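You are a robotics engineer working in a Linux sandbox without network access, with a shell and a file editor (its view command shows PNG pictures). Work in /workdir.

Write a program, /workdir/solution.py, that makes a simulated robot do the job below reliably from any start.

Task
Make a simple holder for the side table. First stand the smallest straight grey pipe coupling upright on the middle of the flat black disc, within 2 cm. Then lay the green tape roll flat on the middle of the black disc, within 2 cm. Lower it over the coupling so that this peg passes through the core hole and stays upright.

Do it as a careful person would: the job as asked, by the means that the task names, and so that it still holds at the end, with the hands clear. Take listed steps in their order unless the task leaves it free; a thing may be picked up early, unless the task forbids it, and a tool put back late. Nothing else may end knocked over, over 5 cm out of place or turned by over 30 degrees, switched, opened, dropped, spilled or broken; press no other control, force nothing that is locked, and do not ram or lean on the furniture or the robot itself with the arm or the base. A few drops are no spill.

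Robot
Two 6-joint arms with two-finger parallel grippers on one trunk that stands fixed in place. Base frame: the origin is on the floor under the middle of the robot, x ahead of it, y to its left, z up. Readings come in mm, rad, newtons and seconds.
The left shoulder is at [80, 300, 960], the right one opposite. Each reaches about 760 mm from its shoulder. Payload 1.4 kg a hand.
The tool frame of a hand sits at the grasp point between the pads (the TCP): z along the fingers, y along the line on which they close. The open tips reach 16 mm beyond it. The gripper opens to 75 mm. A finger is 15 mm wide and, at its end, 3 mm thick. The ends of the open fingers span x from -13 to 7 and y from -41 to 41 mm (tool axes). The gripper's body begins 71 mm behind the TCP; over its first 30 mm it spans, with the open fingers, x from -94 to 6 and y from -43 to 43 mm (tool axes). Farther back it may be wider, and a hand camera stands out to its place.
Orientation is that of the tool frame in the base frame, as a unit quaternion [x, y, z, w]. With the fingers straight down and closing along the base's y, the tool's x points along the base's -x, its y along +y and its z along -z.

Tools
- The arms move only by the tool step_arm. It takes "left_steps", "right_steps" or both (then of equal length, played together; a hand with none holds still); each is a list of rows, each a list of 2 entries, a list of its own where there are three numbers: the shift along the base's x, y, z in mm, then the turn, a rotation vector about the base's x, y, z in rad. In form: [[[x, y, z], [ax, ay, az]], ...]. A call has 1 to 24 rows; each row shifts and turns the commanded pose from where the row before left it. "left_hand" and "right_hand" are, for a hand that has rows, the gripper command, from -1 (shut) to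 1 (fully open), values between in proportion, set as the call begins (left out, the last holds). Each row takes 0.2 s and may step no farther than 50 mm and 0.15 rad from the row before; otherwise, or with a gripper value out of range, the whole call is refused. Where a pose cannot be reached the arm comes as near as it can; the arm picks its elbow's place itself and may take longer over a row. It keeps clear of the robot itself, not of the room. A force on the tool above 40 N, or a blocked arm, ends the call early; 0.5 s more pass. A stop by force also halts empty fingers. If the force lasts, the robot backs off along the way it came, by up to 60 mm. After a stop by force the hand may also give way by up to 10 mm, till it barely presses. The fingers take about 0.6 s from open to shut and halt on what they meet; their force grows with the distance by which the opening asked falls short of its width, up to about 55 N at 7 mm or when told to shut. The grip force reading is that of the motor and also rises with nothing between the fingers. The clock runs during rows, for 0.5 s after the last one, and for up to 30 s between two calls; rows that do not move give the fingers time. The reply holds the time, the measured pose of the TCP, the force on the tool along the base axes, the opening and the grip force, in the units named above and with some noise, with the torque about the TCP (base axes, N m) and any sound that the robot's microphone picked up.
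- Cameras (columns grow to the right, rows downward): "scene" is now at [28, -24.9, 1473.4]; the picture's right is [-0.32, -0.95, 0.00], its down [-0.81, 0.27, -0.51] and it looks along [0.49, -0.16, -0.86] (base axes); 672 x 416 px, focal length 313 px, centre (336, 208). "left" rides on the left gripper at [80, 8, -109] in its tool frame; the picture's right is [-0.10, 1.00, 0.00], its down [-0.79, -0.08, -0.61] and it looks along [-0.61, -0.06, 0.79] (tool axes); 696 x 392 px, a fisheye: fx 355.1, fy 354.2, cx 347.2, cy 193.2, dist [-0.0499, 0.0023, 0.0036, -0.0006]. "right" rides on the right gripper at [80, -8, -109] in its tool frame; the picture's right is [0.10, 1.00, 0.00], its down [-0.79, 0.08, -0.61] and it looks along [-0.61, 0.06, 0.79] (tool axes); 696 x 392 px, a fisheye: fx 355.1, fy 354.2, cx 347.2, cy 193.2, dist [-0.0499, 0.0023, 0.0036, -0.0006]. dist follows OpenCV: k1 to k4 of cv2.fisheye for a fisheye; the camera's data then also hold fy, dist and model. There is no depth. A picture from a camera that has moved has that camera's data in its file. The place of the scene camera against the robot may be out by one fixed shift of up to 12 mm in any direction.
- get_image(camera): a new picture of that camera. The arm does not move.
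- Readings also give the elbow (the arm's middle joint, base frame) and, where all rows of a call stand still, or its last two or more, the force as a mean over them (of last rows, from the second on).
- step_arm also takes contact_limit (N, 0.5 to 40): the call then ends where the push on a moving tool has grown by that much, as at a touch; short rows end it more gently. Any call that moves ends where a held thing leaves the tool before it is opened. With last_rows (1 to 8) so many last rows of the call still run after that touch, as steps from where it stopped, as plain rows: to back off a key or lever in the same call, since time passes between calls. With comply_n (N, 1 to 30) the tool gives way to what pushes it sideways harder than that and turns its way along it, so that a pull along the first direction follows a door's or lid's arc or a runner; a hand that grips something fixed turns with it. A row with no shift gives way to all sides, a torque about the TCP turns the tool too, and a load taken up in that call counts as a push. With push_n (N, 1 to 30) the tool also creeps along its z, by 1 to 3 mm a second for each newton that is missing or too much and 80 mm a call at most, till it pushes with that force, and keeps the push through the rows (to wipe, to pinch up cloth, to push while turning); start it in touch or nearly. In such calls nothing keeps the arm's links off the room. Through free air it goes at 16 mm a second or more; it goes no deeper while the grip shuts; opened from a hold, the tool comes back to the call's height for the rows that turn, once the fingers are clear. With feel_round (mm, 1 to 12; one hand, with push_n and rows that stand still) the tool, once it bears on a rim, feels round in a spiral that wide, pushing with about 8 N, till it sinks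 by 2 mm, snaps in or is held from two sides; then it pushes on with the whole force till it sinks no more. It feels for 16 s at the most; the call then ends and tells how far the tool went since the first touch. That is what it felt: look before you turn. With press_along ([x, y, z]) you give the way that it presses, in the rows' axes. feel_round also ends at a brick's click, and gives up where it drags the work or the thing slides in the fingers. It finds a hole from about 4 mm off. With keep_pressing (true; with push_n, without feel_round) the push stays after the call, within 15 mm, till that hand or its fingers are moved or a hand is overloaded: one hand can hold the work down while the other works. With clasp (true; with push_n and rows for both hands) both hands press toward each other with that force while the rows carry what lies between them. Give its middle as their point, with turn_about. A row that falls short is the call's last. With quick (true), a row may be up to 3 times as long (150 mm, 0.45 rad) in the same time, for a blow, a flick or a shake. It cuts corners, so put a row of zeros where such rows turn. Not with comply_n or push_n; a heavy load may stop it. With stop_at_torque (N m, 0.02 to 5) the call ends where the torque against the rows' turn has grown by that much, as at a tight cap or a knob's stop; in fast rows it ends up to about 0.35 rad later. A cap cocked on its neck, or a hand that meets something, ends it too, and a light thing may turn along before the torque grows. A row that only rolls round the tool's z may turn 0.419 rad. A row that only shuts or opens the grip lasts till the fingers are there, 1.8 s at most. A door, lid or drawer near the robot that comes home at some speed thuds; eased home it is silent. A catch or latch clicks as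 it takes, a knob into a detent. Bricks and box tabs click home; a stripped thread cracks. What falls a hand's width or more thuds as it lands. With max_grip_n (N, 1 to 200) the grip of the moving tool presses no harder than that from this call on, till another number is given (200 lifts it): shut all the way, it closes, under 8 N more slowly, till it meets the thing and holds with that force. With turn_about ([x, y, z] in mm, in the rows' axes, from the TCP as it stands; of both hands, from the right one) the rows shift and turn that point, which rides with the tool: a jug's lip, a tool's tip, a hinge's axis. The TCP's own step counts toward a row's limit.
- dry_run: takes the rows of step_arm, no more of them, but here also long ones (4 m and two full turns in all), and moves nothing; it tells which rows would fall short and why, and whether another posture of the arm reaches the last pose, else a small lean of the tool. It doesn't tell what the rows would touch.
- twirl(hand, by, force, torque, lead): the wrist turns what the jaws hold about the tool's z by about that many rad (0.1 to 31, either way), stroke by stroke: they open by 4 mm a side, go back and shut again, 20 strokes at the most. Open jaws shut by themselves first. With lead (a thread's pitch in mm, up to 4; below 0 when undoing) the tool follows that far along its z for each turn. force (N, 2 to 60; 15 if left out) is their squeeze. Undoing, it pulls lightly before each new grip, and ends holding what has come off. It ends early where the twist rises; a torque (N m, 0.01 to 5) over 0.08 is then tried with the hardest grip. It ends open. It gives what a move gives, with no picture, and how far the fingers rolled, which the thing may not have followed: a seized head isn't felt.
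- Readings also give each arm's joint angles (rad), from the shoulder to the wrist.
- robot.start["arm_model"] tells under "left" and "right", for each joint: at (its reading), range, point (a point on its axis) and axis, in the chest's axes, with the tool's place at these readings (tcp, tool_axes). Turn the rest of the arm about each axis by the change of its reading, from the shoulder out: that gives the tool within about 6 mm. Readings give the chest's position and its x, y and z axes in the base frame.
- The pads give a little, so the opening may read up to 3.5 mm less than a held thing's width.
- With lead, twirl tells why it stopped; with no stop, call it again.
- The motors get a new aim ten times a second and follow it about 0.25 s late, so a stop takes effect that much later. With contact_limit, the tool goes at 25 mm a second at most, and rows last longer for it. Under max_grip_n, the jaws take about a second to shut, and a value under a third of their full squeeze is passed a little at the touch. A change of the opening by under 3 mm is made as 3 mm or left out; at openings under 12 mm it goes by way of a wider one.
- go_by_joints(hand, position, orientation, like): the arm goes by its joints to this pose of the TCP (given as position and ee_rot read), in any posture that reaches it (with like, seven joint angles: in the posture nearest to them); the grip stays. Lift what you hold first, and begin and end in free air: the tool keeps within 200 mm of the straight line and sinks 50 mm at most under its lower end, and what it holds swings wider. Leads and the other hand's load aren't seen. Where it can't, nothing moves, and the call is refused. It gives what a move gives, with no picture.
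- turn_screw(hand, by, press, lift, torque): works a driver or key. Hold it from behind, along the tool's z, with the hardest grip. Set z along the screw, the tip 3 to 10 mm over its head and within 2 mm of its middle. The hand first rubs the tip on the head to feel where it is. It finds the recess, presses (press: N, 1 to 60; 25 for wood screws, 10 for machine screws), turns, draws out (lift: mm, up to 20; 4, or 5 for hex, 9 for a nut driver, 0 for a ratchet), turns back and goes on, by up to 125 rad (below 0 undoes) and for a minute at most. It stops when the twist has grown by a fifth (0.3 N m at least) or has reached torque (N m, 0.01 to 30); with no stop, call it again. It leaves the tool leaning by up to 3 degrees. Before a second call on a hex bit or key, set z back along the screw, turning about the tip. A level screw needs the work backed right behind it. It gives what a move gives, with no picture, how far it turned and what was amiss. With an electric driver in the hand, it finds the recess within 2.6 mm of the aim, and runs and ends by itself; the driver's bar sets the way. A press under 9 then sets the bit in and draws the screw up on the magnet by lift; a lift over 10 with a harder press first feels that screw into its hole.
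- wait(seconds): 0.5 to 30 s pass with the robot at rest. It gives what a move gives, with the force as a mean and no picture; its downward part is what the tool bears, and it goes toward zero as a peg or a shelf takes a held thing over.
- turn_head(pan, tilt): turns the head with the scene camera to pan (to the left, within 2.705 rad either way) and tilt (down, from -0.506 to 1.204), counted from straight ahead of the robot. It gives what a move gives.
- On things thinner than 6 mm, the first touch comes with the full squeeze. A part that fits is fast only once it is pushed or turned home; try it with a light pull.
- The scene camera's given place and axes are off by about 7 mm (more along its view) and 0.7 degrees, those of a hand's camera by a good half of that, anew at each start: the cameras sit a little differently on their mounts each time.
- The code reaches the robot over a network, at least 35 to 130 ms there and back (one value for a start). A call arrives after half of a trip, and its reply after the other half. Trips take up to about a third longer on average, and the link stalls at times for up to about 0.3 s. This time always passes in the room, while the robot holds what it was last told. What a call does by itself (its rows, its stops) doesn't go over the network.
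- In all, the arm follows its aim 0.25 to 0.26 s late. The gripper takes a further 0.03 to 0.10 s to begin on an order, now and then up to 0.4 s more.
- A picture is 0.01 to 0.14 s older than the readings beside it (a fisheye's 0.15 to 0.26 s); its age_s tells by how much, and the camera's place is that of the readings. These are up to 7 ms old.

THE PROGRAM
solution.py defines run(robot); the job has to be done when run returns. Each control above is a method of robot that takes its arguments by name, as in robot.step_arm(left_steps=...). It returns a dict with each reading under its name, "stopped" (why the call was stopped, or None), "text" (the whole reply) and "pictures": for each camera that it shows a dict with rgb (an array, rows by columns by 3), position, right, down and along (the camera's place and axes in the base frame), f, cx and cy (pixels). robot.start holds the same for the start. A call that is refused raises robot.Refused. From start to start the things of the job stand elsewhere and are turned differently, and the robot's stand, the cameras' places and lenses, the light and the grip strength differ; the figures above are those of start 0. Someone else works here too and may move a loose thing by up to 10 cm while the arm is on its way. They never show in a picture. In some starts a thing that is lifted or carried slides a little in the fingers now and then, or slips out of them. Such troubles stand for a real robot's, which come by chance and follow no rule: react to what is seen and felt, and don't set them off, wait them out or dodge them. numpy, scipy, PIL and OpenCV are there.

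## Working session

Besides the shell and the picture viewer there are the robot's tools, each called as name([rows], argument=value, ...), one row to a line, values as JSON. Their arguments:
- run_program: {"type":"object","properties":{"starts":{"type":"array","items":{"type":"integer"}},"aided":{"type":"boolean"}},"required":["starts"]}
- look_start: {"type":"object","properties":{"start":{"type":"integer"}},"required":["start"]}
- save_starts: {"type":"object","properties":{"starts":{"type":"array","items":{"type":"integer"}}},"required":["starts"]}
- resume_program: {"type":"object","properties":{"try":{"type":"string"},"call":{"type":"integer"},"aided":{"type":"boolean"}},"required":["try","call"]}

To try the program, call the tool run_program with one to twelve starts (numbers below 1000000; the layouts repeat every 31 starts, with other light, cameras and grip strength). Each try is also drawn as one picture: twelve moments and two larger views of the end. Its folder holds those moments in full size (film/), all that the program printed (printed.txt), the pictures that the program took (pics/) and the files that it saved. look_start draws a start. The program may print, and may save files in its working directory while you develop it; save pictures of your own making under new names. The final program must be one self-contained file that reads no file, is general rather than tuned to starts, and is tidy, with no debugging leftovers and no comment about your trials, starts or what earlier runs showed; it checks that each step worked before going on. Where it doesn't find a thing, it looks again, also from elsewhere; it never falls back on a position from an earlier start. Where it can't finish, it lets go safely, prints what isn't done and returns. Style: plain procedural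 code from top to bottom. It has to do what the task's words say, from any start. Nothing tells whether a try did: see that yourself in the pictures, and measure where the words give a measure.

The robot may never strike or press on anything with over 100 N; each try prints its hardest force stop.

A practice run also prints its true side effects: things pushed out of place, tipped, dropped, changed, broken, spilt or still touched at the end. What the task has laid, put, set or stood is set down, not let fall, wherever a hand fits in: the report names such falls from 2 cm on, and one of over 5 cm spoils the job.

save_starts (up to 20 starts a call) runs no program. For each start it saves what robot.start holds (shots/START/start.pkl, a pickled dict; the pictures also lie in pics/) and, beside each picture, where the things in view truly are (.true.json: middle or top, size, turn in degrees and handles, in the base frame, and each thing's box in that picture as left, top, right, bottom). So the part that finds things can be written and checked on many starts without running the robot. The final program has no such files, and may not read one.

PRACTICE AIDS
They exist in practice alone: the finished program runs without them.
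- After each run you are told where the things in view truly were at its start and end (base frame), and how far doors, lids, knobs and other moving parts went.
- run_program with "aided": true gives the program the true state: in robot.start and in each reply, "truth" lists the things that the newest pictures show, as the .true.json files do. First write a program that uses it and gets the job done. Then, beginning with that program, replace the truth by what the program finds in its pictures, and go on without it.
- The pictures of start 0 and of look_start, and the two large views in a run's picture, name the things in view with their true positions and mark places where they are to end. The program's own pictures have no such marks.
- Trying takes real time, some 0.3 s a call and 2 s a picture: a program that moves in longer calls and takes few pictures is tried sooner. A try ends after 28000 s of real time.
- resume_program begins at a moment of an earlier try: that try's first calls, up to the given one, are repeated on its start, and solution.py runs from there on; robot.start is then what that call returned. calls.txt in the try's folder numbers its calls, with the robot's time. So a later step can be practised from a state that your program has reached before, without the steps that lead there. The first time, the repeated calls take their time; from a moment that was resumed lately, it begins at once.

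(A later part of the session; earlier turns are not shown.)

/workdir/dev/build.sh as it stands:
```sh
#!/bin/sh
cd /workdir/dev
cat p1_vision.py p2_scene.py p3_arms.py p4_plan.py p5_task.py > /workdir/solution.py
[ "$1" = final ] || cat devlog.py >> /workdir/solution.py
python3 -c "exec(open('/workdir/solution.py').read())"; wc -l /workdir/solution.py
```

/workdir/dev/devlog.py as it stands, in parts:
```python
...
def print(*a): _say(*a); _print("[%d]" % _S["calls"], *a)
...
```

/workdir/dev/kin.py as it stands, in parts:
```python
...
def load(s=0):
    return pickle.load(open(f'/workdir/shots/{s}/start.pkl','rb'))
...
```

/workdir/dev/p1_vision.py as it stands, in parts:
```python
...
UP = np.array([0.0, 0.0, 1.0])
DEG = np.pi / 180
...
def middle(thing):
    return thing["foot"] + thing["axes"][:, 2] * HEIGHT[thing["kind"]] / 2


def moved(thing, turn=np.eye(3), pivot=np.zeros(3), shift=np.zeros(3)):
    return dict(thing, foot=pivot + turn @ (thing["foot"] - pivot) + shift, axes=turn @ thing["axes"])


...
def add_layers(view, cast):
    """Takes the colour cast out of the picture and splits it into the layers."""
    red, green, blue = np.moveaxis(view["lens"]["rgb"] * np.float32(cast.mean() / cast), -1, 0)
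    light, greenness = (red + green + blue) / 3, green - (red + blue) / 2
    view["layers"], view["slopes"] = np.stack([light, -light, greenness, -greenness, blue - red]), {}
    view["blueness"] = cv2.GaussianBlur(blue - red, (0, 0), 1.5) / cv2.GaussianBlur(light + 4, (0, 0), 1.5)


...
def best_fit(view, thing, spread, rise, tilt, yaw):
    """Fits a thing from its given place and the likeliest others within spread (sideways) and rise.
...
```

run_program(starts=[25,56,87], aided=true)

```text
start 25: the program ran to its end; ended at 273 s after 197 calls; force stops 0; side effects: insulating tape was dropped, not set down; insulating tape was let fall 5 cm into its place; picture: runs/021_start25/film.png
truly, at the start (base frame, mm): pipe coupling middle [662.0, 281.0, 880.0], turned 118.0 degrees; reactor disc middle [661.0, -56.0, 863.0], turned 101.0 degrees; insulating tape middle [587.0, -248.0, 869.0], turned 130.0 degrees; thread tape middle [730.0, -211.0, 868.0], turned -180.0 degrees
truly, at the end (base frame, mm): pipe coupling middle [662.0, -63.0, 886.0], turned 94.0 degrees; reactor disc middle [661.0, -56.0, 863.0], turned 101.0 degrees; insulating tape middle [663.0, -63.0, 876.0], turned 143.0 degrees
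[20] PLAN left stand peg cost 4.6 tilt 60 [664. 288.] -> [659. -50.]
[78] PLAN right thread roll cost 1.1 tilt 54 [ 588. -245.] -> [661. -50.]
[115] INJECT I over
[118] Setback: injected drop.
[125] PLAN right thread roll cost 2.5 tilt 54 [665. -55.] -> [664. -57.]
[197] Done: the coupling stands on the middle of the disc, with the roll around it.
[197] cpu 27 pics 36

start 56: the program ran to its end; ended at 301 s after 246 calls; force stops 0; side effects: insulating tape was let fall 4 cm into its place; picture: runs/021_start56/film.png
truly, at the start (base frame, mm): pipe coupling middle [662.0, 281.0, 880.0], turned 118.0 degrees; reactor disc middle [661.0, -56.0, 863.0], turned 101.0 degrees; insulating tape middle [587.0, -248.0, 869.0], turned 130.0 degrees; thread tape middle [730.0, -211.0, 868.0], turned -180.0 degrees
truly, at the end (base frame, mm): pipe coupling middle [658.0, -64.0, 886.0], turned 94.0 degrees; reactor disc middle [661.0, -56.0, 863.0], turned 101.0 degrees; insulating tape middle [659.0, -62.0, 876.0], turned 143.0 degrees
[20] PLAN left stand peg cost 4.9 tilt 60 [663. 289.] -> [660. -49.]
[83] PLAN right thread roll cost 1.1 tilt 52 [ 588. -246.] -> [660. -50.]
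[118] INJECT I over
[121] Setback: injected drop.
[129] PLAN right thread roll cost 2.4 tilt 52 [661. -56.] -> [660. -58.]
[246] Done: the coupling stands on the middle of the disc, with the roll around it.
[246] cpu 31 pics 41

start 87: the program ran to its end; ended at 564 s after 435 calls; force stops 0; side effects: insulating tape was let fall 5 cm into its place; picture: runs/021_start87/film.png
truly, at the start (base frame, mm): pipe coupling middle [662.0, 281.0, 880.0], turned 118.0 degrees; reactor disc middle [661.0, -56.0, 863.0], turned 101.0 degrees; insulating tape middle [587.0, -248.0, 869.0], turned 130.0 degrees; thread tape middle [730.0, -211.0, 868.0], turned -180.0 degrees
truly, at the end (base frame, mm): pipe coupling middle [658.0, -56.0, 886.0], turned 100.0 degrees; reactor disc middle [661.0, -56.0, 863.0], turned 101.0 degrees; insulating tape middle [660.0, -55.0, 876.0], turned 154.0 degrees
[20] PLAN left stand peg cost 5.2 tilt 60 [664. 288.] -> [660. -49.]
[29] Setback: the peg isn't seen where it was.
[42] PLAN left stand peg cost 5.2 tilt 60 [707. 245.] -> [660. -49.]
[101] PLAN right thread roll cost 1.0 tilt 52 [ 588. -246.] -> [660. -50.]
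[136] INJECT I over
[139] Setback: injected drop.
[146] PLAN right thread roll cost 2.2 tilt 52 [666. -57.] -> [664. -58.]
[185] Setback: the peg isn't seen standing on the middle of the disc.
[226] PLAN right thread roll cost 2.3 tilt 54 [556. -90.] -> [660. -60.]
[265] Setback: the peg isn't seen standing on the middle of the disc.
[304] PLAN right stand peg cost 3.5 tilt 54 [626. -77.] -> [661. -54.]
[361] PLAN right thread roll cost 2.7 tilt 56 [551. -74.] -> [660. -55.]
[435] Done: the coupling stands on the middle of the disc, with the roll around it.
[435] cpu 52 pics 76
```

```bash
cd /workdir/runs; awk '/INJECT/{f=1} f' 021_start87/dev.txt | cut -c1-210 | head -150
```

```text
INJECT I over
    137 t198 r cmd [0. 0. 0.]  at [658.8, -56.6, 942.0] F [-1. -1.  1.] g 74.9 
    138 t200 r cmd [0. 0. 0.]  at [658.6, -56.4, 941.8] F [-2. -1.  0.] g 74.9 
    139 t201 r cmd [-18.2  -8.3  40. ]  at [645.2, -61.9, 973.8] F [6. 2. 2.] g 74.9 
Setback: injected drop.
    140 t206 r cmd [-385.2 -338.1   22.3] [ -0.3  43.7 -46.9] at [259.1, -402.5, 1003.0] F [ 3. -1.  1.] g 74.9 
scene {'disc': array([653.7, -48.1, 863.1]), 'edge': 470.0, 'roll': array([658.9, -53.3, 863.1]), 'peg': array([678.2, -55.1, 863.1]), 'clutter': 143}
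    143 t212 r cmd [247.3 291.9  -6.9] [ -0.7 -15.2  49.4] at [504.5, -112.3, 999.0] F [-6. -4. -3.] g 74.9 
    144 t214 r cmd [0. 0. 0.]  at [504.5, -112.2, 999.0] F [-6. -2. -3.] g 74.9 
  pic 29 disc foot [658.7 -49.4 858.5] moved [ 5.  -1.3 -2.6] lean [0.8 0.6] share 0.90 111 err [-2.3  6.5 -0.4] tilt 0
  pic 29 roll foot [666.1 -57.  865.8] moved [ 6.  -5.7  0.5] lean [-0.  -0.1] share 0.85 71 err [-0.9  5.  -0.7] tilt 1
  pic 29 peg foot [663.5 -57.8 865.8] moved [-2.6 -0.8 -0. ] lean [-0.  0.] share 0.93 37 err [-1.5  4.2 -0.6] tilt 1
inspected right lean [0.8 0.5 0.4] top 859.3 mount [  81.    -7.7 -112.2] 73.0
PLAN right thread roll cost 2.2 tilt 52 [666. -57.] -> [664. -58.]
pick_up call 146
    147 t218 r cmd [87.3 25.4 -4.8] [ 11.  -24.4  -0. ] at [593.2, -83.1, 992.4] F [4. 2. 2.] g 74.9 
    148 t220 r cmd [0. 0. 0.]  at [593.2, -83.2, 992.3] F [3. 2. 1.] g 74.9 
    149 t222 r cmd [ -6.2  -5.5 -57.2]  at [587.4, -88.5, 937.4] F [2. 2. 1.] g 74.9 
  pic 30 roll foot [669.9 -63.1 868. ] moved [ 3.8 -6.1  2.8] lean [-1.1 -1. ] share 0.80 67 err [ 2.7 -0.9  1.5] tilt 1
    152 t225 r cmd [ 54.6  14.3 -21.5]  at [640.5, -73.9, 918.0] F [-6. -1.  1.] g 74.9 
  pic 31 roll foot [670.2 -64.2 868.1] moved [ 0.3 -1.1  0.1] lean [-1.2 -0.9] share 0.86 72 err [ 3.1 -2.   1.6] tilt 1
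    155 t228 r cmd [ 24.8   7.8 -18.2]  at [665.0, -65.6, 900.2] F [-8. -3. -0.] g 74.9 
  pic 32 roll foot [670.3 -64.7 868.5] moved [ 0.1 -0.6  0.4] lean [-1. -1.] share 0.87 59 err [ 3.2 -2.6  2. ] tilt 1
    158 t230 r cmd [  0.4  -1.  -11.9]  at [666.9, -66.5, 891.1] F [7. 4. 2.] g 74.9 
    159 t231 r cmd [-1.5 -0.2 -2.8]  at [664.9, -67.1, 884.9] F [2. 0. 1.] g 74.9 
    160 t232 r cmd [0.4 0.3 2.4]  at [664.8, -67.1, 884.8] F [1. 1. 1.] g 74.9 
    161 t233 r cmd [0.5 0.3 2.5]  at [664.6, -67.2, 884.9] F [-6. -1.  1.] g 74.9 
    162 t234 r cmd [0.6 0.4 2.4]  at [665.0, -67.1, 886.6] F [-11.  -5.  -1.] g 74.9 
  pic 33 roll foot [669.5 -64.3 868.9] moved [-0.9  0.5  0.4] lean [-1.1 -1.1] share 0.85 53 err [ 2.3 -2.1  2.4] tilt 1
    165 t238 r cmd [0. 0. 0.]  at [665.1, -66.7, 887.1] F [-4. -0.  0.] g 60.8 
carry call 165
    166 t240 r cmd [ 0.4 -0.3 50.4] [ 1.1  1.1 -0. ] at [663.5, -67.6, 929.3] F [-6. -1. -2.] g 60.8 
    167 t240 r cmd [2.2 0.8 8.3]  at [668.8, -65.9, 952.4] F [-8. -2.  0.] g 60.8 
    168 t242 r cmd [ -2.5  -0.7 -10.5]  at [664.4, -67.1, 930.4] F [3. 1. 1.] g 60.8 
  pic 34 roll foot [668.2 -65.5 912.1] moved [-0.2 -0.   0.2] lean [-0.7  0.6] share 0.88 60 err [ 1.3 -2.4  2.6] tilt 2
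  load in tool [11.2 -0.1 14.8] [-77.6   1.8 -63. ] slack 20 tilt 50.1
    171 t245 r cmd [-59.6 -15.1   7.1]  at [604.7, -83.3, 934.2] F [6. 2. 1.] g 60.8 
    172 t246 r cmd [-59.3 -14.3   3.2]  at [546.0, -98.4, 937.0] F [ 4.  1. -1.] g 60.8 
  pic 35 roll foot [549.8 -96.5 918.7] moved [ 0.1  0.1 -0.1] lean [-0.4  1.1] share 0.88 60 err [1.  0.5 1.2] tilt 2
  load in tool [11.2 -0.1 15. ] [-77.7   1.7 -63. ] slack 130 tilt 49.8
  pic 35 disc foot [662.2 -53.2 861.4] moved [ 2.1 -1.9  2.1] lean [-0.5 -0.5] share 0.89 84 err [1.2 2.8 2.5] tilt 0
    175 t250 r cmd [53.  17.5  9.3] [-0.2 -1.6 -1. ] at [597.0, -80.7, 954.4] F [-5. -2. -1.] g 60.8 
    176 t251 r cmd [ 1.6 -0.4 -8.3]  at [598.7, -81.1, 947.3] F [-2. -0.  0.] g 60.8 
  pic 36 roll foot [603.1 -78.9 929.2] moved [-0. -0. -0.] lean [ 0.3 -0.7] share 0.87 59 err [ 1.  -0.9  1.7] tilt 1
  load in tool [11.2 -0.1 15. ] [-77.7   1.8 -62.9] slack 84 tilt 51.8
  pic 36 disc foot [662.7 -55.6 861. ] moved [ 1.2 -3.1  0.2] lean [-0.2  0.1] share 0.77 82 err [1.7 0.4 2.1] tilt 0
    179 t254 r cmd [63.1 17.  -0.9]  at [663.2, -63.0, 948.0] F [-8. -2. -2.] g 60.8 
lower call 179
    180 t255 r cmd [-1.  -0.6 -3. ]  at [662.8, -62.9, 946.7] F [2. 1. 2.] g 60.8 
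    181 t256 r cmd [-0.7 -0.6 -3. ]  at [660.7, -63.9, 938.4] F [10.  5.  1.] g 60.8 
  pic 38 roll foot [665.  -62.5 919.5] moved [-0.1 -0.  -0. ] lean [ 0.4 -0.6] share 0.90 61 err [ 1.9 -2.6  3. ] tilt 0
  load in tool [11.3 -0.1 15. ] [-77.8   1.8 -62.8] slack 28 tilt 51.8
  pic 38 disc foot [663.6 -58.4 862.1] moved [ 0.7 -3.1  0.9] lean [ 0.  -0.3] share 0.58 42 err [ 2.6 -2.4  3.2] tilt 0
  pic 38 peg foot [665.8 -59.8 868.3] moved [-0.8  5.2  0.2] lean [0. 0.] share 0.23 19 err [36.8 18.2  1.9] tilt 2
Setback: the peg isn't seen standing on the middle of the disc.
recover call 185
    187 t263 r cmd [ 0.  0. 13.]  at [661.4, -63.8, 949.5] F [-4. -2. -3.] g 60.8 
    188 t264 r cmd [-116.7  -34.1    0.9]  at [545.5, -100.0, 943.8] F [ 6.  1. -0.] g 60.8 
    189 t266 r cmd [ -0.5   2.2 -41.4]  at [546.0, -96.8, 917.1] F [ 1. -1.  3.] g 60.8 
    190 t267 r cmd [ -1.4  -1.1 -14.8]  at [544.3, -97.9, 899.7] F [ 0. -0.  1.] g 60.8 
lower call 191
    192 t270 r cmd [ 0.  0. -3.]  at [544.7, -97.6, 898.6] F [1. 0. 2.] g 60.8 
    193 t270 r cmd [-0.3 -0.2 -3. ]  at [544.5, -97.2, 896.2] F [0. 1. 4.] g 60.8 
    194 t271 r cmd [-0.2 -0.4 -3. ]  at [544.2, -97.9, 893.6] F [1. 0. 2.] g 60.8 
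    195 t272 r cmd [-0. -0. -3.]  at [544.1, -97.8, 889.4] F [-2. -1.  3.] g 60.8 
    196 t273 r cmd [ 0.  -0.1 -3. ]  at [544.6, -97.6, 886.0] F [-2. -1.  1.] g 60.8 
    197 t274 r cmd [-0.3 -0.2 -3. ]  at [544.4, -98.3, 883.7] F [ 0. -0.  1.] g 60.8 
    198 t275 r cmd [-0.2  0.2 -3. ]  at [544.0, -98.4, 880.4] F [-0.  1.  1.] g 60.8 
    199 t275 r cmd [ 0.1  0.3 -3. ]  at [545.1, -97.8, 879.3] F [-0. -0.  2.] g 60.8 
    200 t276 r cmd [-0.7 -0.1 -3. ]  at [545.7, -97.0, 879.4] F [ 1. -0.  2.] g 60.8 
    201 t277 r cmd [-1.1 -0.6 -3. ]  at [546.7, -96.9, 879.6] F [-1. -2.  3.] g 60.8 
    202 t278 r cmd [ 0.  0. -3.]  at [548.0, -96.1, 879.6] F [0. 0. 4.] g 60.8 
    203 t279 r cmd [ 0.  0. -3.]  at [549.2, -95.3, 879.6] F [-0. -0.  4.] g 60.8 
    204 t280 r cmd [ 0.  0. -3.]  at [550.4, -95.3, 878.7] F [1. 0. 5.] g 60.8 
    205 t280 r cmd [ 0.  0. -3.]  at [551.7, -94.5, 877.7] F [-1. -1.  5.] g 60.6 
    206 t281 r cmd [ 0.  0. -3.]  at [552.3, -94.2, 877.4] F [-2. -0.  6.] g 60.6 
    207 t282 r cmd [ 0.   0.  11.8]  at [552.2, -94.4, 878.3] F [-0.  0.  0.] g 60.6 
let_go call 208
    209 t286 r cmd [0. 0. 0.]  at [549.8, -95.4, 875.5] F [-2. -1.  1.] g 74.7 
    210 t287 r cmd [ 0.  0. 12.]  at [546.7, -97.2, 876.5] F [ 2.  0. -2.] g 74.7 
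    211 t289 r cmd [-32.3 -13.6  40. ]  at [511.4, -111.9, 915.0] F [ 4.  2. -0.] g 74.7 
    212 t290 r cmd [ 0.   0.  82.1]  at [508.3, -113.6, 990.7] F [-0. -0. -2.] g 74.7 
    213 t294 r cmd [-248.3 -286.4    6.4] [  0.7  42.3 -45.8] at [260.8, -396.9, 1004.0] F [-2.  1. -2.] g 74.7 
scene {'disc': array([653.8, -49.8, 863.7]), 'edge': 470.0, 'roll': array([551.2, -88.5, 863.7]), 'peg': array([622.8, -72.8, 863.7]), 'clutter': 133}
    216 t300 r cmd [245.6 284.9  -6.9] [ -0.6 -14.2  49.6] at [506.9, -116.0, 999.0] F [-6. -3. -3.] g 74.7 
    217 t302 r cmd [0. 0. 0.]  at [506.9, -115.9, 999.0] F [-5. -2. -3.] g 74.7 
  pic 40 disc foot [658.6 -50.8 858.3] moved [ 4.8 -1.  -3.8] lean [0.8 0.9] share 0.88 111 err [-2.3  5.1 -0.6] tilt 0
  pic 40 roll foot [660.9 -52.7 865.9] moved [0. 0. 0.] lean [0. 0.] share 0.00 0 err [104.9  39.3   6.4] tilt 0
  pic 40 peg foot [656.9 -60.4 865.7] moved [-4.  -7.7 -0.2] lean [-0. -0.] share 0.23 20 err [27.9 17.6 -0.7] tilt 2
inspected right lean [1.2 0.3 0.6] top 859.9 mount [  81.    -7.7 -112.2] 73.0
    220 t306 r cmd [0. 0. 0.]  at [507.0, -115.7, 999.1] F [-5. -2. -2.] g 74.7 
  pic 41 peg foot [660.  -60.2 842.9] moved [ 30.2  15.4 -17. ] lean [-1.3  2.8] share 0.68 60 err [ 32.   18.2 -23.5] tilt 2
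    223 t312 r cmd [-59.5 -22.   -4.3] [0.7 1.3 0.3] at [448.3, -137.3, 990.5] F [4. 2. 1.] g 74.7 
    224 t314 r cmd [0. 0. 0.]  at [448.2, -137.2, 990.5] F [4. 1. 2.] g 74.7 
  pic 42 roll foot [556.  -90.3 859.8] moved [-2.2  1.  -0.1] lean [-0.3 -0.4] share 0.98 82 err [-0.1  1.7  0.3] tilt 0
PLAN right thread roll cost 2.3 tilt 54 [556. -90.] -> [660. -60.]
pick_up call 226
    227 t318 r cmd [34.1 15.7  4.4] [ 12.3 -27.4  -0. ] at [482.5, -120.1, 995.4] F [3. 1. 1.] g 74.7 
    228 t319 r cmd [0. 0. 0.]  at [482.4, -120.1, 995.3] F [4. 1. 1.] g 74.7 
    229 t321 r cmd [ -5.1  -3.6 -64.3]  at [475.9, -123.7, 938.7] F [-0.  0.  2.] g 74.7 
  pic 43 roll foot [560.1 -92.4 859.3] moved [ 4.  -2.  -0.6] lean [-0.7 -0.5] share 1.00 84 err [ 4.  -0.2 -0.2] tilt 0
    232 t324 r cmd [ 56.1  19.4 -30.3]  at [527.7, -104.9, 904.3] F [-4. -2.  0.] g 74.7 
    233 t325 r cmd [4.2 0.6 4.1]  at [534.6, -102.8, 910.6] F [-3. -1. -0.] g 74.7 
  pic 44 roll foot [559.7 -93.8 860.2] moved [-0.4 -1.4  0.9] lean [-0.8 -0.6] share 0.97 66 err [ 3.6 -1.7  0.7] tilt 0
    236 t328 r cmd [ 19.8   6.7 -17.4]  at [551.4, -96.8, 892.1] F [-4. -2.  1.] g 74.7 
    237 t328 r cmd [3.2 0.8 1.2]  at [557.4, -95.0, 894.5] F [-5. -1.  0.] g 74.7 
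    238 t330 r cmd [-2.  -0.7 -0.9]  at [557.7, -94.8, 894.9] F [-0.  0.  1.] g 74.7 
    239 t331 r cmd [-2.2 -0.9 -1.2]  at [555.0, -96.2, 891.0] F [2. 1. 1.] g 74.7 
  pic 45 roll foot [559.1 -93.9 860.7] moved [-0.5 -0.1  0.4] lean [-1.  -0.1] share 0.82 56 err [ 3.1 -1.8  1.2] tilt 0
    242 t333 r cmd [-1.   0.1 -9.2]  at [555.3, -95.4, 887.7] F [1. 0. 2.] g 74.7 
    243 t334 r cmd [-1.4 -0.8 -6.1]  at [553.3, -96.5, 879.7] F [0. 0. 2.] g 74.7 
    244 t335 r cmd [0.5 0.2 1.4]  at [553.4, -96.7, 879.6] F [0. 0. 0.] g 74.7 
    245 t336 r cmd [0.4 0.4 1.4]  at [553.4, -96.5, 879.7] F [-2. -1.  1.] g 74.7 
    246 t337 r cmd [0.4 0.2 1.4]  at [553.4, -96.9, 879.9] F [-4. -1. -2.] g 74.7 
  pic 46 roll foot [559.2 -93.3 860.3] moved [ 0.   0.6 -0.3] lean [-0.8 -0.1] share 0.94 63 err [ 3.2 -1.2  0.8] tilt 0
    249 t341 r cmd [0. 0. 0.]  at [553.3, -96.7, 879.9] F [-2.  0.  1.] g 61.0 
carry call 249
    250 t342 r cmd [ 0.   0.  31.6]  at [550.6, -97.6, 898.5] F [-3. -2. -2.] g 61.0 
    251 t343 r cmd [ 2.7  0.6 12.9] [ 1.4 -1.2 -0. ] at [553.0, -97.2, 910.6] F [-1.  1. -2.] g 61.0 
  pic 47 roll foot [558.6 -94.6 891.6] moved [-0.5 -0.1  0.4] lean [-0.4 -0.4] share 0.96 65 err [ 2.6 -1.5  2.1] tilt 0
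  load in tool [12.1 -0.1 16.2] [-81.1   2.3 -58.4] slack 151 tilt 54.4
    254 t346 r cmd [-15.4  19.5   0.3] [  0.5   0.3 -21.7] at [539.3, -78.5, 919.7] F [-2. -2. -1.] g 61.0 
  pic 48 roll foot [545.7 -77.9 900.6] moved [-0.  -0.  -0.1] lean [ 0.  -1.1] share 0.99 67 err [1.6 1.1 0.1] tilt 1
  load in tool [12.1 -0.1 16.2] [-81.2   2.4 -58.3] slack 146 tilt 55.4
  pic 48 disc foot [661.  -55.8 860.1] moved [ 0.1 -3.1  0.2] lean [-0.9 -0.2] share 0.78 77 err [-0.   0.3  1.2] tilt 0
    257 t350 r cmd [49.8  6.6 26.6]  at [589.6, -71.0, 950.8] F [-6. -2. -1.] g 61.0 
  pic 49 roll foot [596.5 -69.9 931.8] moved [ 0.3  0.1 -0. ] lean [ 1.4 -1.4] share 0.96 65 err [ 2.3 -2.2  0.3] tilt 2
  load in tool [12.  -0.  16.5] [-81.4   2.3 -58.1] slack 94 tilt 55.9
  pic 49 disc foot [663.  -57.7 859.9] moved [ 2.2 -2.9 -0.2] lean [0.1 0.4] share 0.71 69 err [ 2.  -1.7  1. ] tilt 0
    260 t353 r cmd [66.7  5.  -4. ] [-1.3  1.8  0.1] at [656.6, -63.9, 949.3] F [-9. -4. -1.] g 61.0 
lower call 260
    261 t354 r cmd [-0.2 -1.3 -3. ]  at [656.4, -64.9, 946.9] F [2. 2. 2.] g 61.0 
    262 t354 r cmd [ 0.  0. -3.]  at [656.4, -65.0, 944.9] F [1. 0. 2.] g 61.0 
    263 t355 r cmd [ 0.  0. -3.]  at [656.3, -65.6, 942.3] F [1. 1. 1.] g 61.0 
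  pic 50 roll foot [662.7 -65.1 922.8] moved [ 0.  0. -0.] lean [0.1 0.1] share 0.93 63 err [ 2.7 -3.1  1.3] tilt 0
  load in tool [12.  -0.  16.5] [-81.4   2.3 -58.1] slack 31 tilt 54.4
  pic 50 disc foot [663.5 -58.9 861. ] moved [-0.2 -1.   0.6] lean [-0.1 -0.3] share 0.61 43 err [ 2.4 -2.9  2.1] tilt 0
  pic 50 peg foot [676.3 -75.7 867.5] moved [14.2 -9.3  0.5] lean [-0.  -0.1] share 0.22 19 err [47.3  2.3  1.1] tilt 2
Setback: the peg isn't seen standing on the middle of the disc.
recover call 265
    267 t361 r cmd [0.  0.  8.6]  at [654.6, -66.3, 941.4] F [-7. -2. -2.] g 61.0 
    268 t362 r cmd [1.9 0.6 9.2]  at [657.2, -65.5, 956.8] F [-14.  -6.  -3.] g 61.0 
    269 t363 r cmd [-119.8  -12.2   -6.3]  at [538.9, -78.6, 940.9] F [3. 2. 0.] g 61.0 
    270 t364 r cmd [-1.6  0.9  9.6] [ 0.7 -1.8 -0.4] at [536.7, -77.8, 950.6] F [ 5.  2. -0.] g 61.0 
    271 t366 r cmd [  0.5   0.1 -46.4]  at [539.0, -77.4, 915.0] F [ 1. -0.  1.] g 61.0 
    272 t367 r cmd [ -2.1  -0.5 -10.9]  at [537.1, -78.1, 904.5] F [-0. -2.  2.] g 61.0 
lower call 273
    274 t370 r cmd [ 0.  0. -3.]  at [537.3, -77.9, 901.9] F [1. 0. 1.] g 61.0 
    275 t370 r cmd [-0.1 -0.2 -3. ]  at [536.3, -78.0, 899.1] F [0. 0. 1.] g 61.0 
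    276 t371 r cmd [ 0.5 -0.1 -3. ]  at [536.9, -77.9, 894.9] F [ 0. -0.  2.] g 61.0 
```

```bash
cd /workdir/dev; cat show.py; python3 - <<'E'
import pickle,glob,numpy as np
np.set_printoptions(suppress=True,precision=1,linewidth=200)
rows=[]
for f in sorted(glob.glob('../runs/01[1-9]_*/log.pkl')+glob.glob('../runs/02*/log.pkl')):
    try: d=pickle.load(open(f,'rb'))
    except Exception as e: continue
    for n,seeks in d['seeks']:
        for s in seeks:
            if s['args'][:2]==(50,35) and s['truth'] and s['found']['share']>0.55 and s['found']['kind']!='fallen peg':
                t=s['found']; H={'peg':39.2,'roll':19}[t['kind']]
                err=t['foot']+t['axes'][:,2]*H/2-s['truth']['centre']
                dz=(t['foot']-s['thing']['foot'])[2]
                rows.append((dz,np.linalg.norm(err),t['share']))
                if abs(dz)>12 or np.linalg.norm(err)>20: print(f.split('/')[2],n,t['kind'],'dz %.1f'%dz,err,'share %.2f'%t['share'],s['truth']['tilt'],s['truth']['centre'])
r=np.array(rows);print(len(r),np.percentile(r[:,0],[0,1,5,50,95,99,100]))
E
python3 show.py 021_start87:41 021_start87:40
```

```text
# show.py run:n[:kind] ...  -> /tmp/m.png ; re-fits the logged view and draws hits (yellow) and misses (red)
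import sys
exec(open('/workdir/dev/replay.py').read().split("if __name__")[0])
ims=[]
for a in sys.argv[1:]:
    run,n,*k=a.split(':');run=glob.glob('/workdir/runs/'+run)[0]
    for m,ss in pickle.load(open(run+'/log.pkl','rb'))['seeks']:
        if m!=int(n):continue
        s=[s for s in ss if not k or s['thing']['kind']==k[0]][0];v=s['view'];add_layers(v,s['cast'])
        t=best_fit(v,s['thing'],*(*s['args'],DEG)[:4]);px=project(v,outline(v,t)[0])
        p,_,o,_=find_edges(v,t,2);good=project(v,p[abs(o)<.9])
        c=(px.min(0)+px.max(0))/2;half=max((px.max(0)-px.min(0))/[1.25,1])*.62+6;z=200/half
        M=np.array([[-z,0,250+z*c[0]],[0,-z,200+z*c[1]]])
        im=cv2.warpAffine(np.clip((v['lens']['rgb'][...,::-1]/255.)**.7*255,0,255).astype(np.uint8),M,(500,400),flags=cv2.INTER_CUBIC)
        hid=v['hidden'][pixel_index(v,px)]>0
        for q,h in zip(px,hid):cv2.circle(im,tuple((M@[*q,1]).round().astype(int).tolist()),1,(255,0,0) if h else (0,0,255),-1)
        for q in good:cv2.circle(im,tuple((M@[*q,1]).round().astype(int).tolist()),1,(0,255,255),-1)
        cv2.putText(im,'%s %.2f'%(a,t['share']),(5,20),0,.55,(255,255,0),1);ims.append(im)
while len(ims)%3: ims.append(ims[0]*0)
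cv2.imwrite('/tmp/m.png',np.vstack([np.hstack(ims[i:i+3]) for i in range(0,len(ims),3)]))
015_start58 122 peg dz 21.0 [-14.6  -4.   13. ] share 0.56 0 [575.0, -97.0, 886.0]
019_start22 101 roll dz 30.9 [-2.3  0.2  5.9] share 0.63 53 [583.0, -102.0, 897.0]
021_start87 41 peg dz -17.0 [ 32.   18.2 -23.5] share 0.68 2 [629.0, -78.0, 886.0]
235 [-17.   -4.6  -3.9  -0.5   3.1  10.1  30.9]
```

View /tmp/m.png

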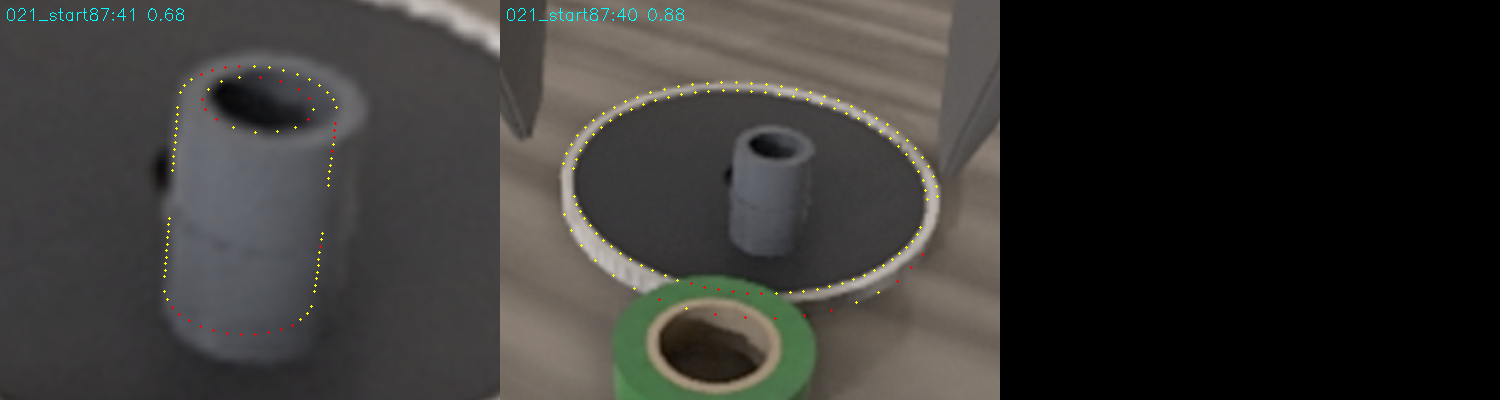

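```bash
cd /workdir/dev; ./build.sh; cat replay.py | head -20; cat > t_rise.py <<'E'
exec(open('/workdir/dev/replay.py').read().split("if __name__")[0])
np.set_printoptions(suppress=True,precision=1,linewidth=200)
res=[]
for f in sorted(glob.glob('../runs/01[3-9]_*/log.pkl')+glob.glob('../runs/02*/log.pkl')):
    d=pickle.load(open(f,'rb'))
    for n,seeks in d['seeks']:
        for s in seeks:
            if s['args'][:2]==(50,35) and s['truth'] and s['thing']['kind']!='fallen peg' and s['truth']['tilt']<10:
                v=s['view'];add_layers(v,s['cast']);o=[]
                for rise in (35,8):
                    th=s['thing'] if rise==35 else moved(s['thing'],shift=2*UP)
                    t=best_fit(v,th,50,rise,3*DEG,DEG);o+=[np.linalg.norm(middle(t)-s['truth']['centre']),t['share']]
                res.append(o)
                if abs(o[0]-o[2])>3 or abs(o[1]-o[3])>0.08 or min(o[1],o[3])<.6: print(f.split('/')[2],n,s['thing']['kind'],np.round(o,2).tolist())
r=np.array(res);print(len(r),np.median(r,0).round(2).tolist())
E
python3 t_rise.py
```

```text
1350 /workdir/solution.py
import sys,pickle,glob,time
exec(''.join(open('/workdir/dev/'+f).read() for f in('p1_vision.py','p2_scene.py','p3_arms.py')))
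np.set_printoptions(suppress=True,linewidth=200,precision=1)
def seeks(run):
    for n,ss in pickle.load(open(run+'/log.pkl','rb'))['seeks']:
        for s in ss:
            add_layers(s['view'],s['cast']); s['n']=n
            yield s
            del s['view']['layers'], s['view']['slopes'], s['view']['blueness']
if __name__=='__main__':
  out=[]
  for run in sys.argv[1:]:
    for s in seeks(run):
        t0=time.time();t=best_fit(s['view'],s['thing'],*(*s['args'],DEG)[:4]);o=s['found'];dt=time.time()-t0
        e=lambda t:middle(t)-s['truth']['centre'] if s['truth'] else np.zeros(3)+999
        there=np.linalg.norm(e(t))<24
        out.append((t['kind']+('S' if t.get('sunk') else ''),there,t['share'],t['hits'],dt))
        if (np.linalg.norm(middle(t)-middle(o))>2 and (there or s['ok'])) or (there and t['share']<.62) or (not there and t['share']>.4):
            print(run[-11:],s['n'],t['kind'],s['args'][:2],'old',s['ok'],e(o),'%.2f'%o['share'],'new',e(t),'%.2f'%t['share'],t['hits'],np.degrees(turn_onto(UP,t['axes'][:,2]))[:2])
  for k in('disc','peg','pegS','roll'):
013_start43 16 peg [5.04, 0.55, 5.04, 0.55]
015_start58 122 peg [19.98, 0.56, 16.33, 0.0]
015_start62 45 roll [907.77, 0.0, 909.67, 0.0]
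015_start62 46 roll [920.38, 0.01, 941.87, 0.01]
015_start62 47 roll [893.48, 0.05, 889.17, 0.04]
015_start62 48 roll [858.26, 0.04, 904.44, 0.01]
015_start62 49 roll [980.61, 0.02, 976.59, 0.02]
015_start62 50 roll [959.61, 0.02, 994.38, 0.02]
015_start62 51 roll [934.16, 0.0, 879.85, 0.01]
015_start62 52 roll [908.07, 0.01, 911.77, 0.0]
015_start62 57 roll [907.48, 0.0, 910.88, 0.01]
015_start62 58 roll [965.66, 0.01, 943.61, 0.01]
015_start62 59 roll [902.17, 0.04, 890.16, 0.01]
015_start62 60 roll [862.59, 0.06, 907.74, 0.02]
015_start62 61 roll [953.6, 0.02, 958.31, 0.01]
015_start62 62 roll [964.8, 0.02, 970.46, 0.01]
015_start62 63 roll [923.48, 0.0, 880.71, 0.01]
015_start62 64 roll [906.94, 0.01, 911.84, 0.0]
015_start62 69 roll [907.77, 0.0, 893.46, 0.01]
015_start62 70 roll [932.66, 0.01, 951.38, 0.04]
015_start62 71 roll [894.44, 0.04, 888.09, 0.05]
015_start62 72 roll [863.51, 0.07, 908.35, 0.04]
015_start62 73 roll [981.3, 0.01, 964.02, 0.01]
015_start62 74 roll [991.32, 0.01, 1000.19, 0.0]
015_start62 75 roll [926.39, 0.05, 870.51, 0.01]
015_start62 76 roll [937.15, 0.01, 903.86, 0.01]
015_start62 81 roll [907.77, 0.0, 909.67, 0.0]
015_start62 82 roll [927.9, 0.01, 939.68, 0.01]
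015_start62 83 roll [904.01, 0.04, 893.27, 0.07]
015_start62 84 roll [867.04, 0.05, 907.83, 0.01]
015_start62 85 roll [947.17, 0.02, 944.02, 0.01]
015_start62 86 roll [972.51, 0.01, 1016.55, 0.02]
015_start62 87 roll [923.78, 0.02, 881.94, 0.02]
015_start62 88 roll [926.8, 0.03, 910.65, 0.04]
015_start62 93 roll [907.77, 0.0, 912.36, 0.01]
015_start62 94 roll [935.05, 0.02, 968.73, 0.02]
015_start62 95 roll [892.05, 0.09, 891.4, 0.06]
015_start62 96 roll [858.75, 0.05, 896.55, 0.01]
015_start62 97 roll [977.15, 0.01, 952.45, 0.01]
015_start62 98 roll [973.94, 0.02, 978.89, 0.01]
015_start62 99 roll [931.62, 0.08, 899.85, 0.01]
015_start62 100 roll [905.23, 0.01, 896.12, 0.01]
015_start62 105 roll [891.09, 0.01, 909.67, 0.0]
015_start62 106 roll [963.61, 0.02, 962.23, 0.04]
015_start62 107 roll [893.62, 0.04, 890.92, 0.05]
015_start62 108 roll [857.9, 0.05, 899.54, 0.02]
015_start62 109 roll [966.33, 0.02, 976.41, 0.01]
015_start62 110 roll [955.38, 0.01, 982.48, 0.02]
015_start62 111 roll [920.12, 0.03, 874.34, 0.01]
015_start62 112 roll [906.33, 0.01, 908.08, 0.02]
015_start62 117 roll [891.15, 0.01, 909.67, 0.0]
015_start62 118 roll [933.57, 0.01, 946.13, 0.01]
015_start62 119 roll [905.34, 0.07, 892.52, 0.02]
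015_start62 120 roll [862.86, 0.07, 902.16, 0.01]
015_start62 121 roll [953.43, 0.01, 947.4, 0.01]
015_start62 122 roll [978.89, 0.01, 1000.19, 0.0]
015_start62 123 roll [927.16, 0.02, 893.84, 0.01]
015_start62 124 roll [934.83, 0.01, 913.47, 0.04]
015_start62 129 roll [907.77, 0.0, 894.32, 0.01]
015_start62 130 roll [945.16, 0.01, 937.01, 0.01]
015_start62 131 roll [893.91, 0.05, 892.38, 0.05]
015_start62 132 roll [862.95, 0.04, 906.4, 0.01]
015_start62 133 roll [976.26, 0.01, 956.02, 0.02]
015_start62 134 roll [977.73, 0.01, 1011.2, 0.02]
015_start62 135 roll [942.6, 0.0, 879.39, 0.01]
015_start62 136 roll [910.5, 0.01, 911.37, 0.02]
019_start21 26 peg [445.1, 0.03, 456.39, 0.04]
019_start21 27 peg [473.21, 0.14, 497.56, 0.34]
019_start21 41 peg [91.61, 0.0, 86.98, 0.0]
019_start21 42 peg [235.46, 0.0, 165.72, 0.0]
019_start21 43 peg [282.29, 0.0, 298.54, 0.0]
019_start21 44 peg [323.89, 0.01, 327.91, 0.0]
019_start21 45 peg [64.6, 0.25, 57.48, 0.23]
019_start21 46 peg [85.83, 0.0, 94.49, 0.02]
019_start21 47 peg [512.89, 0.0, 466.89, 0.0]
019_start21 48 peg [481.81, 0.0, 487.25, 0.0]
019_start21 51 peg [445.56, 0.02, 469.35, 0.02]
019_start21 52 peg [456.09, 0.19, 498.79, 0.2]
019_start21 53 peg [458.14, 0.13, 466.57, 0.07]
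019_start21 54 peg [118.89, 0.0, 79.65, 0.12]
019_start21 55 peg [228.94, 0.0, 150.44, 0.0]
019_start21 56 peg [328.14, 0.0, 326.98, 0.0]
019_start21 57 peg [321.0, 0.01, 324.11, 0.0]
019_start21 58 peg [100.47, 0.22, 76.66, 0.2]
019_start21 59 peg [126.79, 0.0, 109.88, 0.0]
019_start21 60 peg [515.16, 0.0, 497.68, 0.0]
019_start21 61 peg [490.15, 0.0, 490.49, 0.0]
019_start21 64 peg [125.78, 0.0, 83.91, 0.12]
019_start21 65 peg [243.7, 0.0, 131.56, 0.0]
019_start21 66 peg [318.18, 0.0, 318.81, 0.0]
019_start21 67 peg [332.93, 0.0, 328.22, 0.0]
019_start21 68 peg [96.0, 0.23, 56.49, 0.19]
019_start21 69 peg [142.03, 0.0, 101.36, 0.01]
019_start21 70 peg [479.68, 0.0, 486.54, 0.0]
019_start21 71 peg [482.45, 0.0, 482.95, 0.0]
019_start21 74 peg [84.2, 0.12, 81.81, 0.12]
019_start21 75 peg [277.19, 0.0, 153.36, 0.0]
019_start21 76 peg [328.89, 0.0, 328.76, 0.0]
019_start21 77 peg [329.03, 0.0, 335.97, 0.0]
019_start21 78 peg [62.31, 0.26, 59.95, 0.22]
019_start21 79 peg [90.22, 0.0, 115.13, 0.0]
019_start21 80 peg [515.64, 0.0, 489.93, 0.0]
019_start21 81 peg [484.14, 0.0, 483.31, 0.0]
019_start21 84 peg [95.88, 0.0, 85.35, 0.08]
019_start21 85 peg [300.59, 0.0, 178.26, 0.0]
019_start21 86 peg [276.44, 0.0, 330.54, 0.0]
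019_start21 87 peg [331.67, 0.0, 327.5, 0.0]
019_start21 88 peg [77.39, 0.23, 70.83, 0.23]
019_start21 89 peg [107.26, 0.0, 99.55, 0.01]
019_start21 90 peg [493.01, 0.0, 490.55, 0.0]
019_start21 91 peg [484.84, 0.0, 490.15, 0.0]
019_start21 94 peg [449.39, 0.01, 441.22, 0.03]
019_start21 108 peg [84.21, 0.14, 83.5, 0.12]
019_start21 109 peg [304.28, 0.0, 161.15, 0.0]
019_start21 110 peg [301.82, 0.0, 321.15, 0.0]
019_start21 111 peg [328.68, 0.0, 327.72, 0.0]
019_start21 112 peg [58.6, 0.23, 62.12, 0.2]
019_start21 113 peg [95.73, 0.03, 109.07, 0.0]
019_start21 114 peg [514.77, 0.0, 490.19, 0.0]
019_start21 115 peg [494.78, 0.0, 485.06, 0.0]
019_start21 118 peg [454.67, 0.0, 462.16, 0.0]
019_start21 119 peg [386.27, 0.0, 525.5, 0.0]
019_start21 120 peg [449.41, 0.13, 445.43, 0.03]
019_start21 121 peg [107.23, 0.0, 85.7, 0.0]
019_start21 122 peg [221.05, 0.0, 140.78, 0.0]
019_start21 123 peg [381.97, 0.0, 330.97, 0.0]
019_start21 124 peg [325.7, 0.0, 324.66, 0.0]
019_start21 125 peg [60.74, 0.23, 72.73, 0.19]
019_start21 126 peg [92.18, 0.0, 107.94, 0.0]
019_start21 127 peg [482.67, 0.0, 487.38, 0.0]
019_start21 128 peg [482.64, 0.0, 482.2, 0.0]
019_start21 131 peg [474.63, 0.03, 426.65, 0.08]
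019_start21 132 peg [458.12, 0.09, 514.22, 0.23]
019_start21 146 peg [117.91, 0.0, 81.97, 0.11]
019_start21 147 peg [218.51, 0.0, 162.49, 0.0]
019_start21 148 peg [330.4, 0.0, 331.01, 0.0]
019_start21 149 peg [323.79, 0.02, 328.6, 0.0]
019_start21 150 peg [60.49, 0.22, 56.56, 0.2]
019_start21 151 peg [89.37, 0.0, 110.39, 0.0]
019_start21 152 peg [513.06, 0.0, 492.41, 0.0]
019_start21 153 peg [484.51, 0.0, 484.21, 0.0]
019_start22 32 peg [5.5, 0.25, 12.31, 0.29]
019_start22 33 peg [63.44, 0.19, 35.96, 0.0]
019_start22 34 peg [20.12, 0.39, 6.98, 0.37]
019_start22 35 peg [109.13, 0.02, 112.24, 0.04]
019_start22 36 peg [194.04, 0.0, 194.38, 0.0]
019_start22 37 peg [3.04, 0.2, 14.86, 0.27]
019_start22 38 peg [102.4, 0.0, 87.68, 0.07]
019_start22 39 peg [356.29, 0.0, 337.87, 0.0]
019_start22 40 peg [356.29, 0.0, 357.4, 0.0]
019_start22 41 peg [198.88, 0.0, 195.59, 0.0]
019_start22 42 peg [331.57, 0.0, 227.77, 0.0]
019_start22 45 peg [9.32, 0.28, 9.27, 0.28]
019_start22 46 peg [64.18, 0.27, 33.2, 0.0]
019_start22 47 peg [3.9, 0.35, 3.62, 0.35]
019_start22 48 peg [109.31, 0.04, 111.83, 0.03]
019_start22 49 peg [196.3, 0.0, 197.09, 0.0]
019_start22 50 peg [17.17, 0.3, 17.24, 0.3]
019_start22 51 peg [122.31, 0.0, 100.63, 0.0]
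019_start22 52 peg [351.36, 0.0, 343.68, 0.0]
019_start22 53 peg [351.84, 0.0, 349.69, 0.0]
019_start22 54 peg [240.72, 0.0, 191.56, 0.0]
019_start22 55 peg [316.35, 0.0, 248.99, 0.0]
019_start22 58 peg [7.44, 0.26, 7.48, 0.26]
019_start22 59 peg [32.29, 0.02, 27.75, 0.0]
019_start22 60 peg [14.42, 0.33, 10.57, 0.31]
019_start22 61 peg [166.09, 0.0, 124.92, 0.0]
019_start22 62 peg [198.7, 0.0, 199.22, 0.0]
019_start22 63 peg [8.49, 0.27, 8.6, 0.27]
019_start22 64 peg [116.08, 0.0, 94.53, 0.0]
019_start22 65 peg [366.08, 0.0, 331.68, 0.0]
019_start22 66 peg [363.98, 0.0, 357.26, 0.0]
019_start22 67 peg [200.12, 0.0, 194.58, 0.0]
019_start22 68 peg [316.5, 0.0, 224.89, 0.0]
019_start22 71 peg [8.52, 0.24, 13.14, 0.26]
019_start22 72 peg [62.48, 0.22, 23.54, 0.13]
019_start22 73 peg [6.05, 0.4, 5.83, 0.41]
019_start22 74 peg [154.91, 0.01, 111.71, 0.03]
019_start22 75 peg [193.94, 0.0, 193.77, 0.0]
019_start22 76 peg [7.98, 0.27, 8.1, 0.27]
019_start22 77 peg [105.69, 0.0, 82.94, 0.06]
019_start22 78 peg [339.95, 0.0, 340.05, 0.0]
019_start22 79 peg [361.69, 0.0, 356.82, 0.0]
019_start22 80 peg [198.98, 0.0, 194.55, 0.0]
019_start22 81 peg [297.0, 0.0, 228.02, 0.0]
019_start22 84 peg [6.74, 0.23, 10.38, 0.24]
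019_start22 85 peg [66.69, 0.29, 11.24, 0.08]
019_start22 86 peg [12.75, 0.3, 2.89, 0.36]
019_start22 87 peg [107.34, 0.04, 110.3, 0.02]
019_start22 88 peg [206.11, 0.0, 206.82, 0.0]
019_start22 89 peg [40.03, 0.21, 15.17, 0.3]
019_start22 90 peg [93.43, 0.0, 90.35, 0.06]
019_start22 91 peg [346.63, 0.0, 352.42, 0.0]
019_start22 92 peg [355.31, 0.0, 350.54, 0.0]
019_start22 93 peg [195.05, 0.0, 207.32, 0.0]
019_start22 94 peg [281.1, 0.0, 229.47, 0.0]
019_start22 97 peg [11.29, 0.28, 11.58, 0.28]
019_start22 98 peg [63.54, 0.26, 30.47, 0.0]
019_start22 99 peg [2.54, 0.36, 2.53, 0.36]
019_start22 100 peg [118.65, 0.01, 111.3, 0.01]
019_start22 105 peg [4.08, 0.27, 4.78, 0.28]
019_start22 106 peg [68.86, 0.25, 28.97, 0.08]
019_start22 107 peg [7.31, 0.35, 7.13, 0.33]
019_start22 108 peg [141.16, 0.03, 110.98, 0.01]
019_start22 109 peg [193.23, 0.0, 193.23, 0.0]
019_start22 110 peg [41.55, 0.19, 7.79, 0.21]
019_start22 111 peg [101.15, 0.0, 76.44, 0.06]
019_start22 112 peg [342.55, 0.0, 349.1, 0.0]
019_start22 113 peg [359.04, 0.0, 376.25, 0.0]
019_start22 114 peg [199.05, 0.0, 200.82, 0.0]
019_start22 115 peg [341.56, 0.0, 227.74, 0.0]
019_start22 118 peg [10.88, 0.27, 10.91, 0.28]
019_start22 119 peg [64.36, 0.23, 30.21, 0.0]
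019_start22 120 peg [11.82, 0.36, 13.66, 0.36]
019_start22 121 peg [153.29, 0.0, 127.07, 0.0]
019_start22 122 peg [199.46, 0.0, 200.56, 0.0]
019_start22 123 peg [40.71, 0.2, 6.43, 0.24]
019_start22 124 peg [173.16, 0.0, 75.21, 0.06]
019_start22 125 peg [364.07, 0.0, 349.62, 0.0]
019_start22 126 peg [360.73, 0.0, 345.01, 0.0]
019_start22 127 peg [198.03, 0.0, 197.68, 0.0]
019_start22 128 peg [271.02, 0.0, 224.51, 0.0]
019_start22 131 peg [6.0, 0.25, 6.18, 0.25]
019_start22 132 peg [39.36, 0.01, 18.17, 0.21]
019_start22 133 peg [66.23, 0.34, 11.25, 0.33]
019_start22 134 peg [100.55, 0.0, 112.74, 0.02]
019_start22 135 peg [196.73, 0.0, 195.06, 0.0]
019_start22 136 peg [11.37, 0.27, 14.8, 0.3]
019_start22 137 peg [238.64, 0.0, 104.65, 0.0]
019_start22 138 peg [342.89, 0.0, 343.74, 0.0]
019_start22 139 peg [351.73, 0.0, 352.07, 0.0]
019_start22 140 peg [198.3, 0.0, 194.7, 0.0]
019_start22 141 peg [305.99, 0.0, 221.86, 0.0]
019_start22 144 peg [8.05, 0.24, 7.73, 0.24]
019_start22 145 peg [64.7, 0.22, 28.21, 0.11]
019_start22 146 peg [12.6, 0.38, 5.11, 0.38]
019_start22 147 peg [133.94, 0.01, 135.42, 0.0]
019_start22 148 peg [196.52, 0.0, 196.34, 0.0]
019_start22 149 peg [4.11, 0.22, 4.05, 0.22]
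019_start22 150 peg [96.47, 0.1, 90.59, 0.04]
019_start22 151 peg [348.08, 0.0, 345.08, 0.0]
019_start22 152 peg [346.58, 0.0, 376.61, 0.0]
019_start22 153 peg [203.33, 0.0, 202.26, 0.0]
019_start22 154 peg [317.55, 0.0, 223.55, 0.0]
021_start87 41 peg [43.67, 0.68, 26.18, 0.44]
475 [12.6, 0.36, 12.18, 0.36]
```

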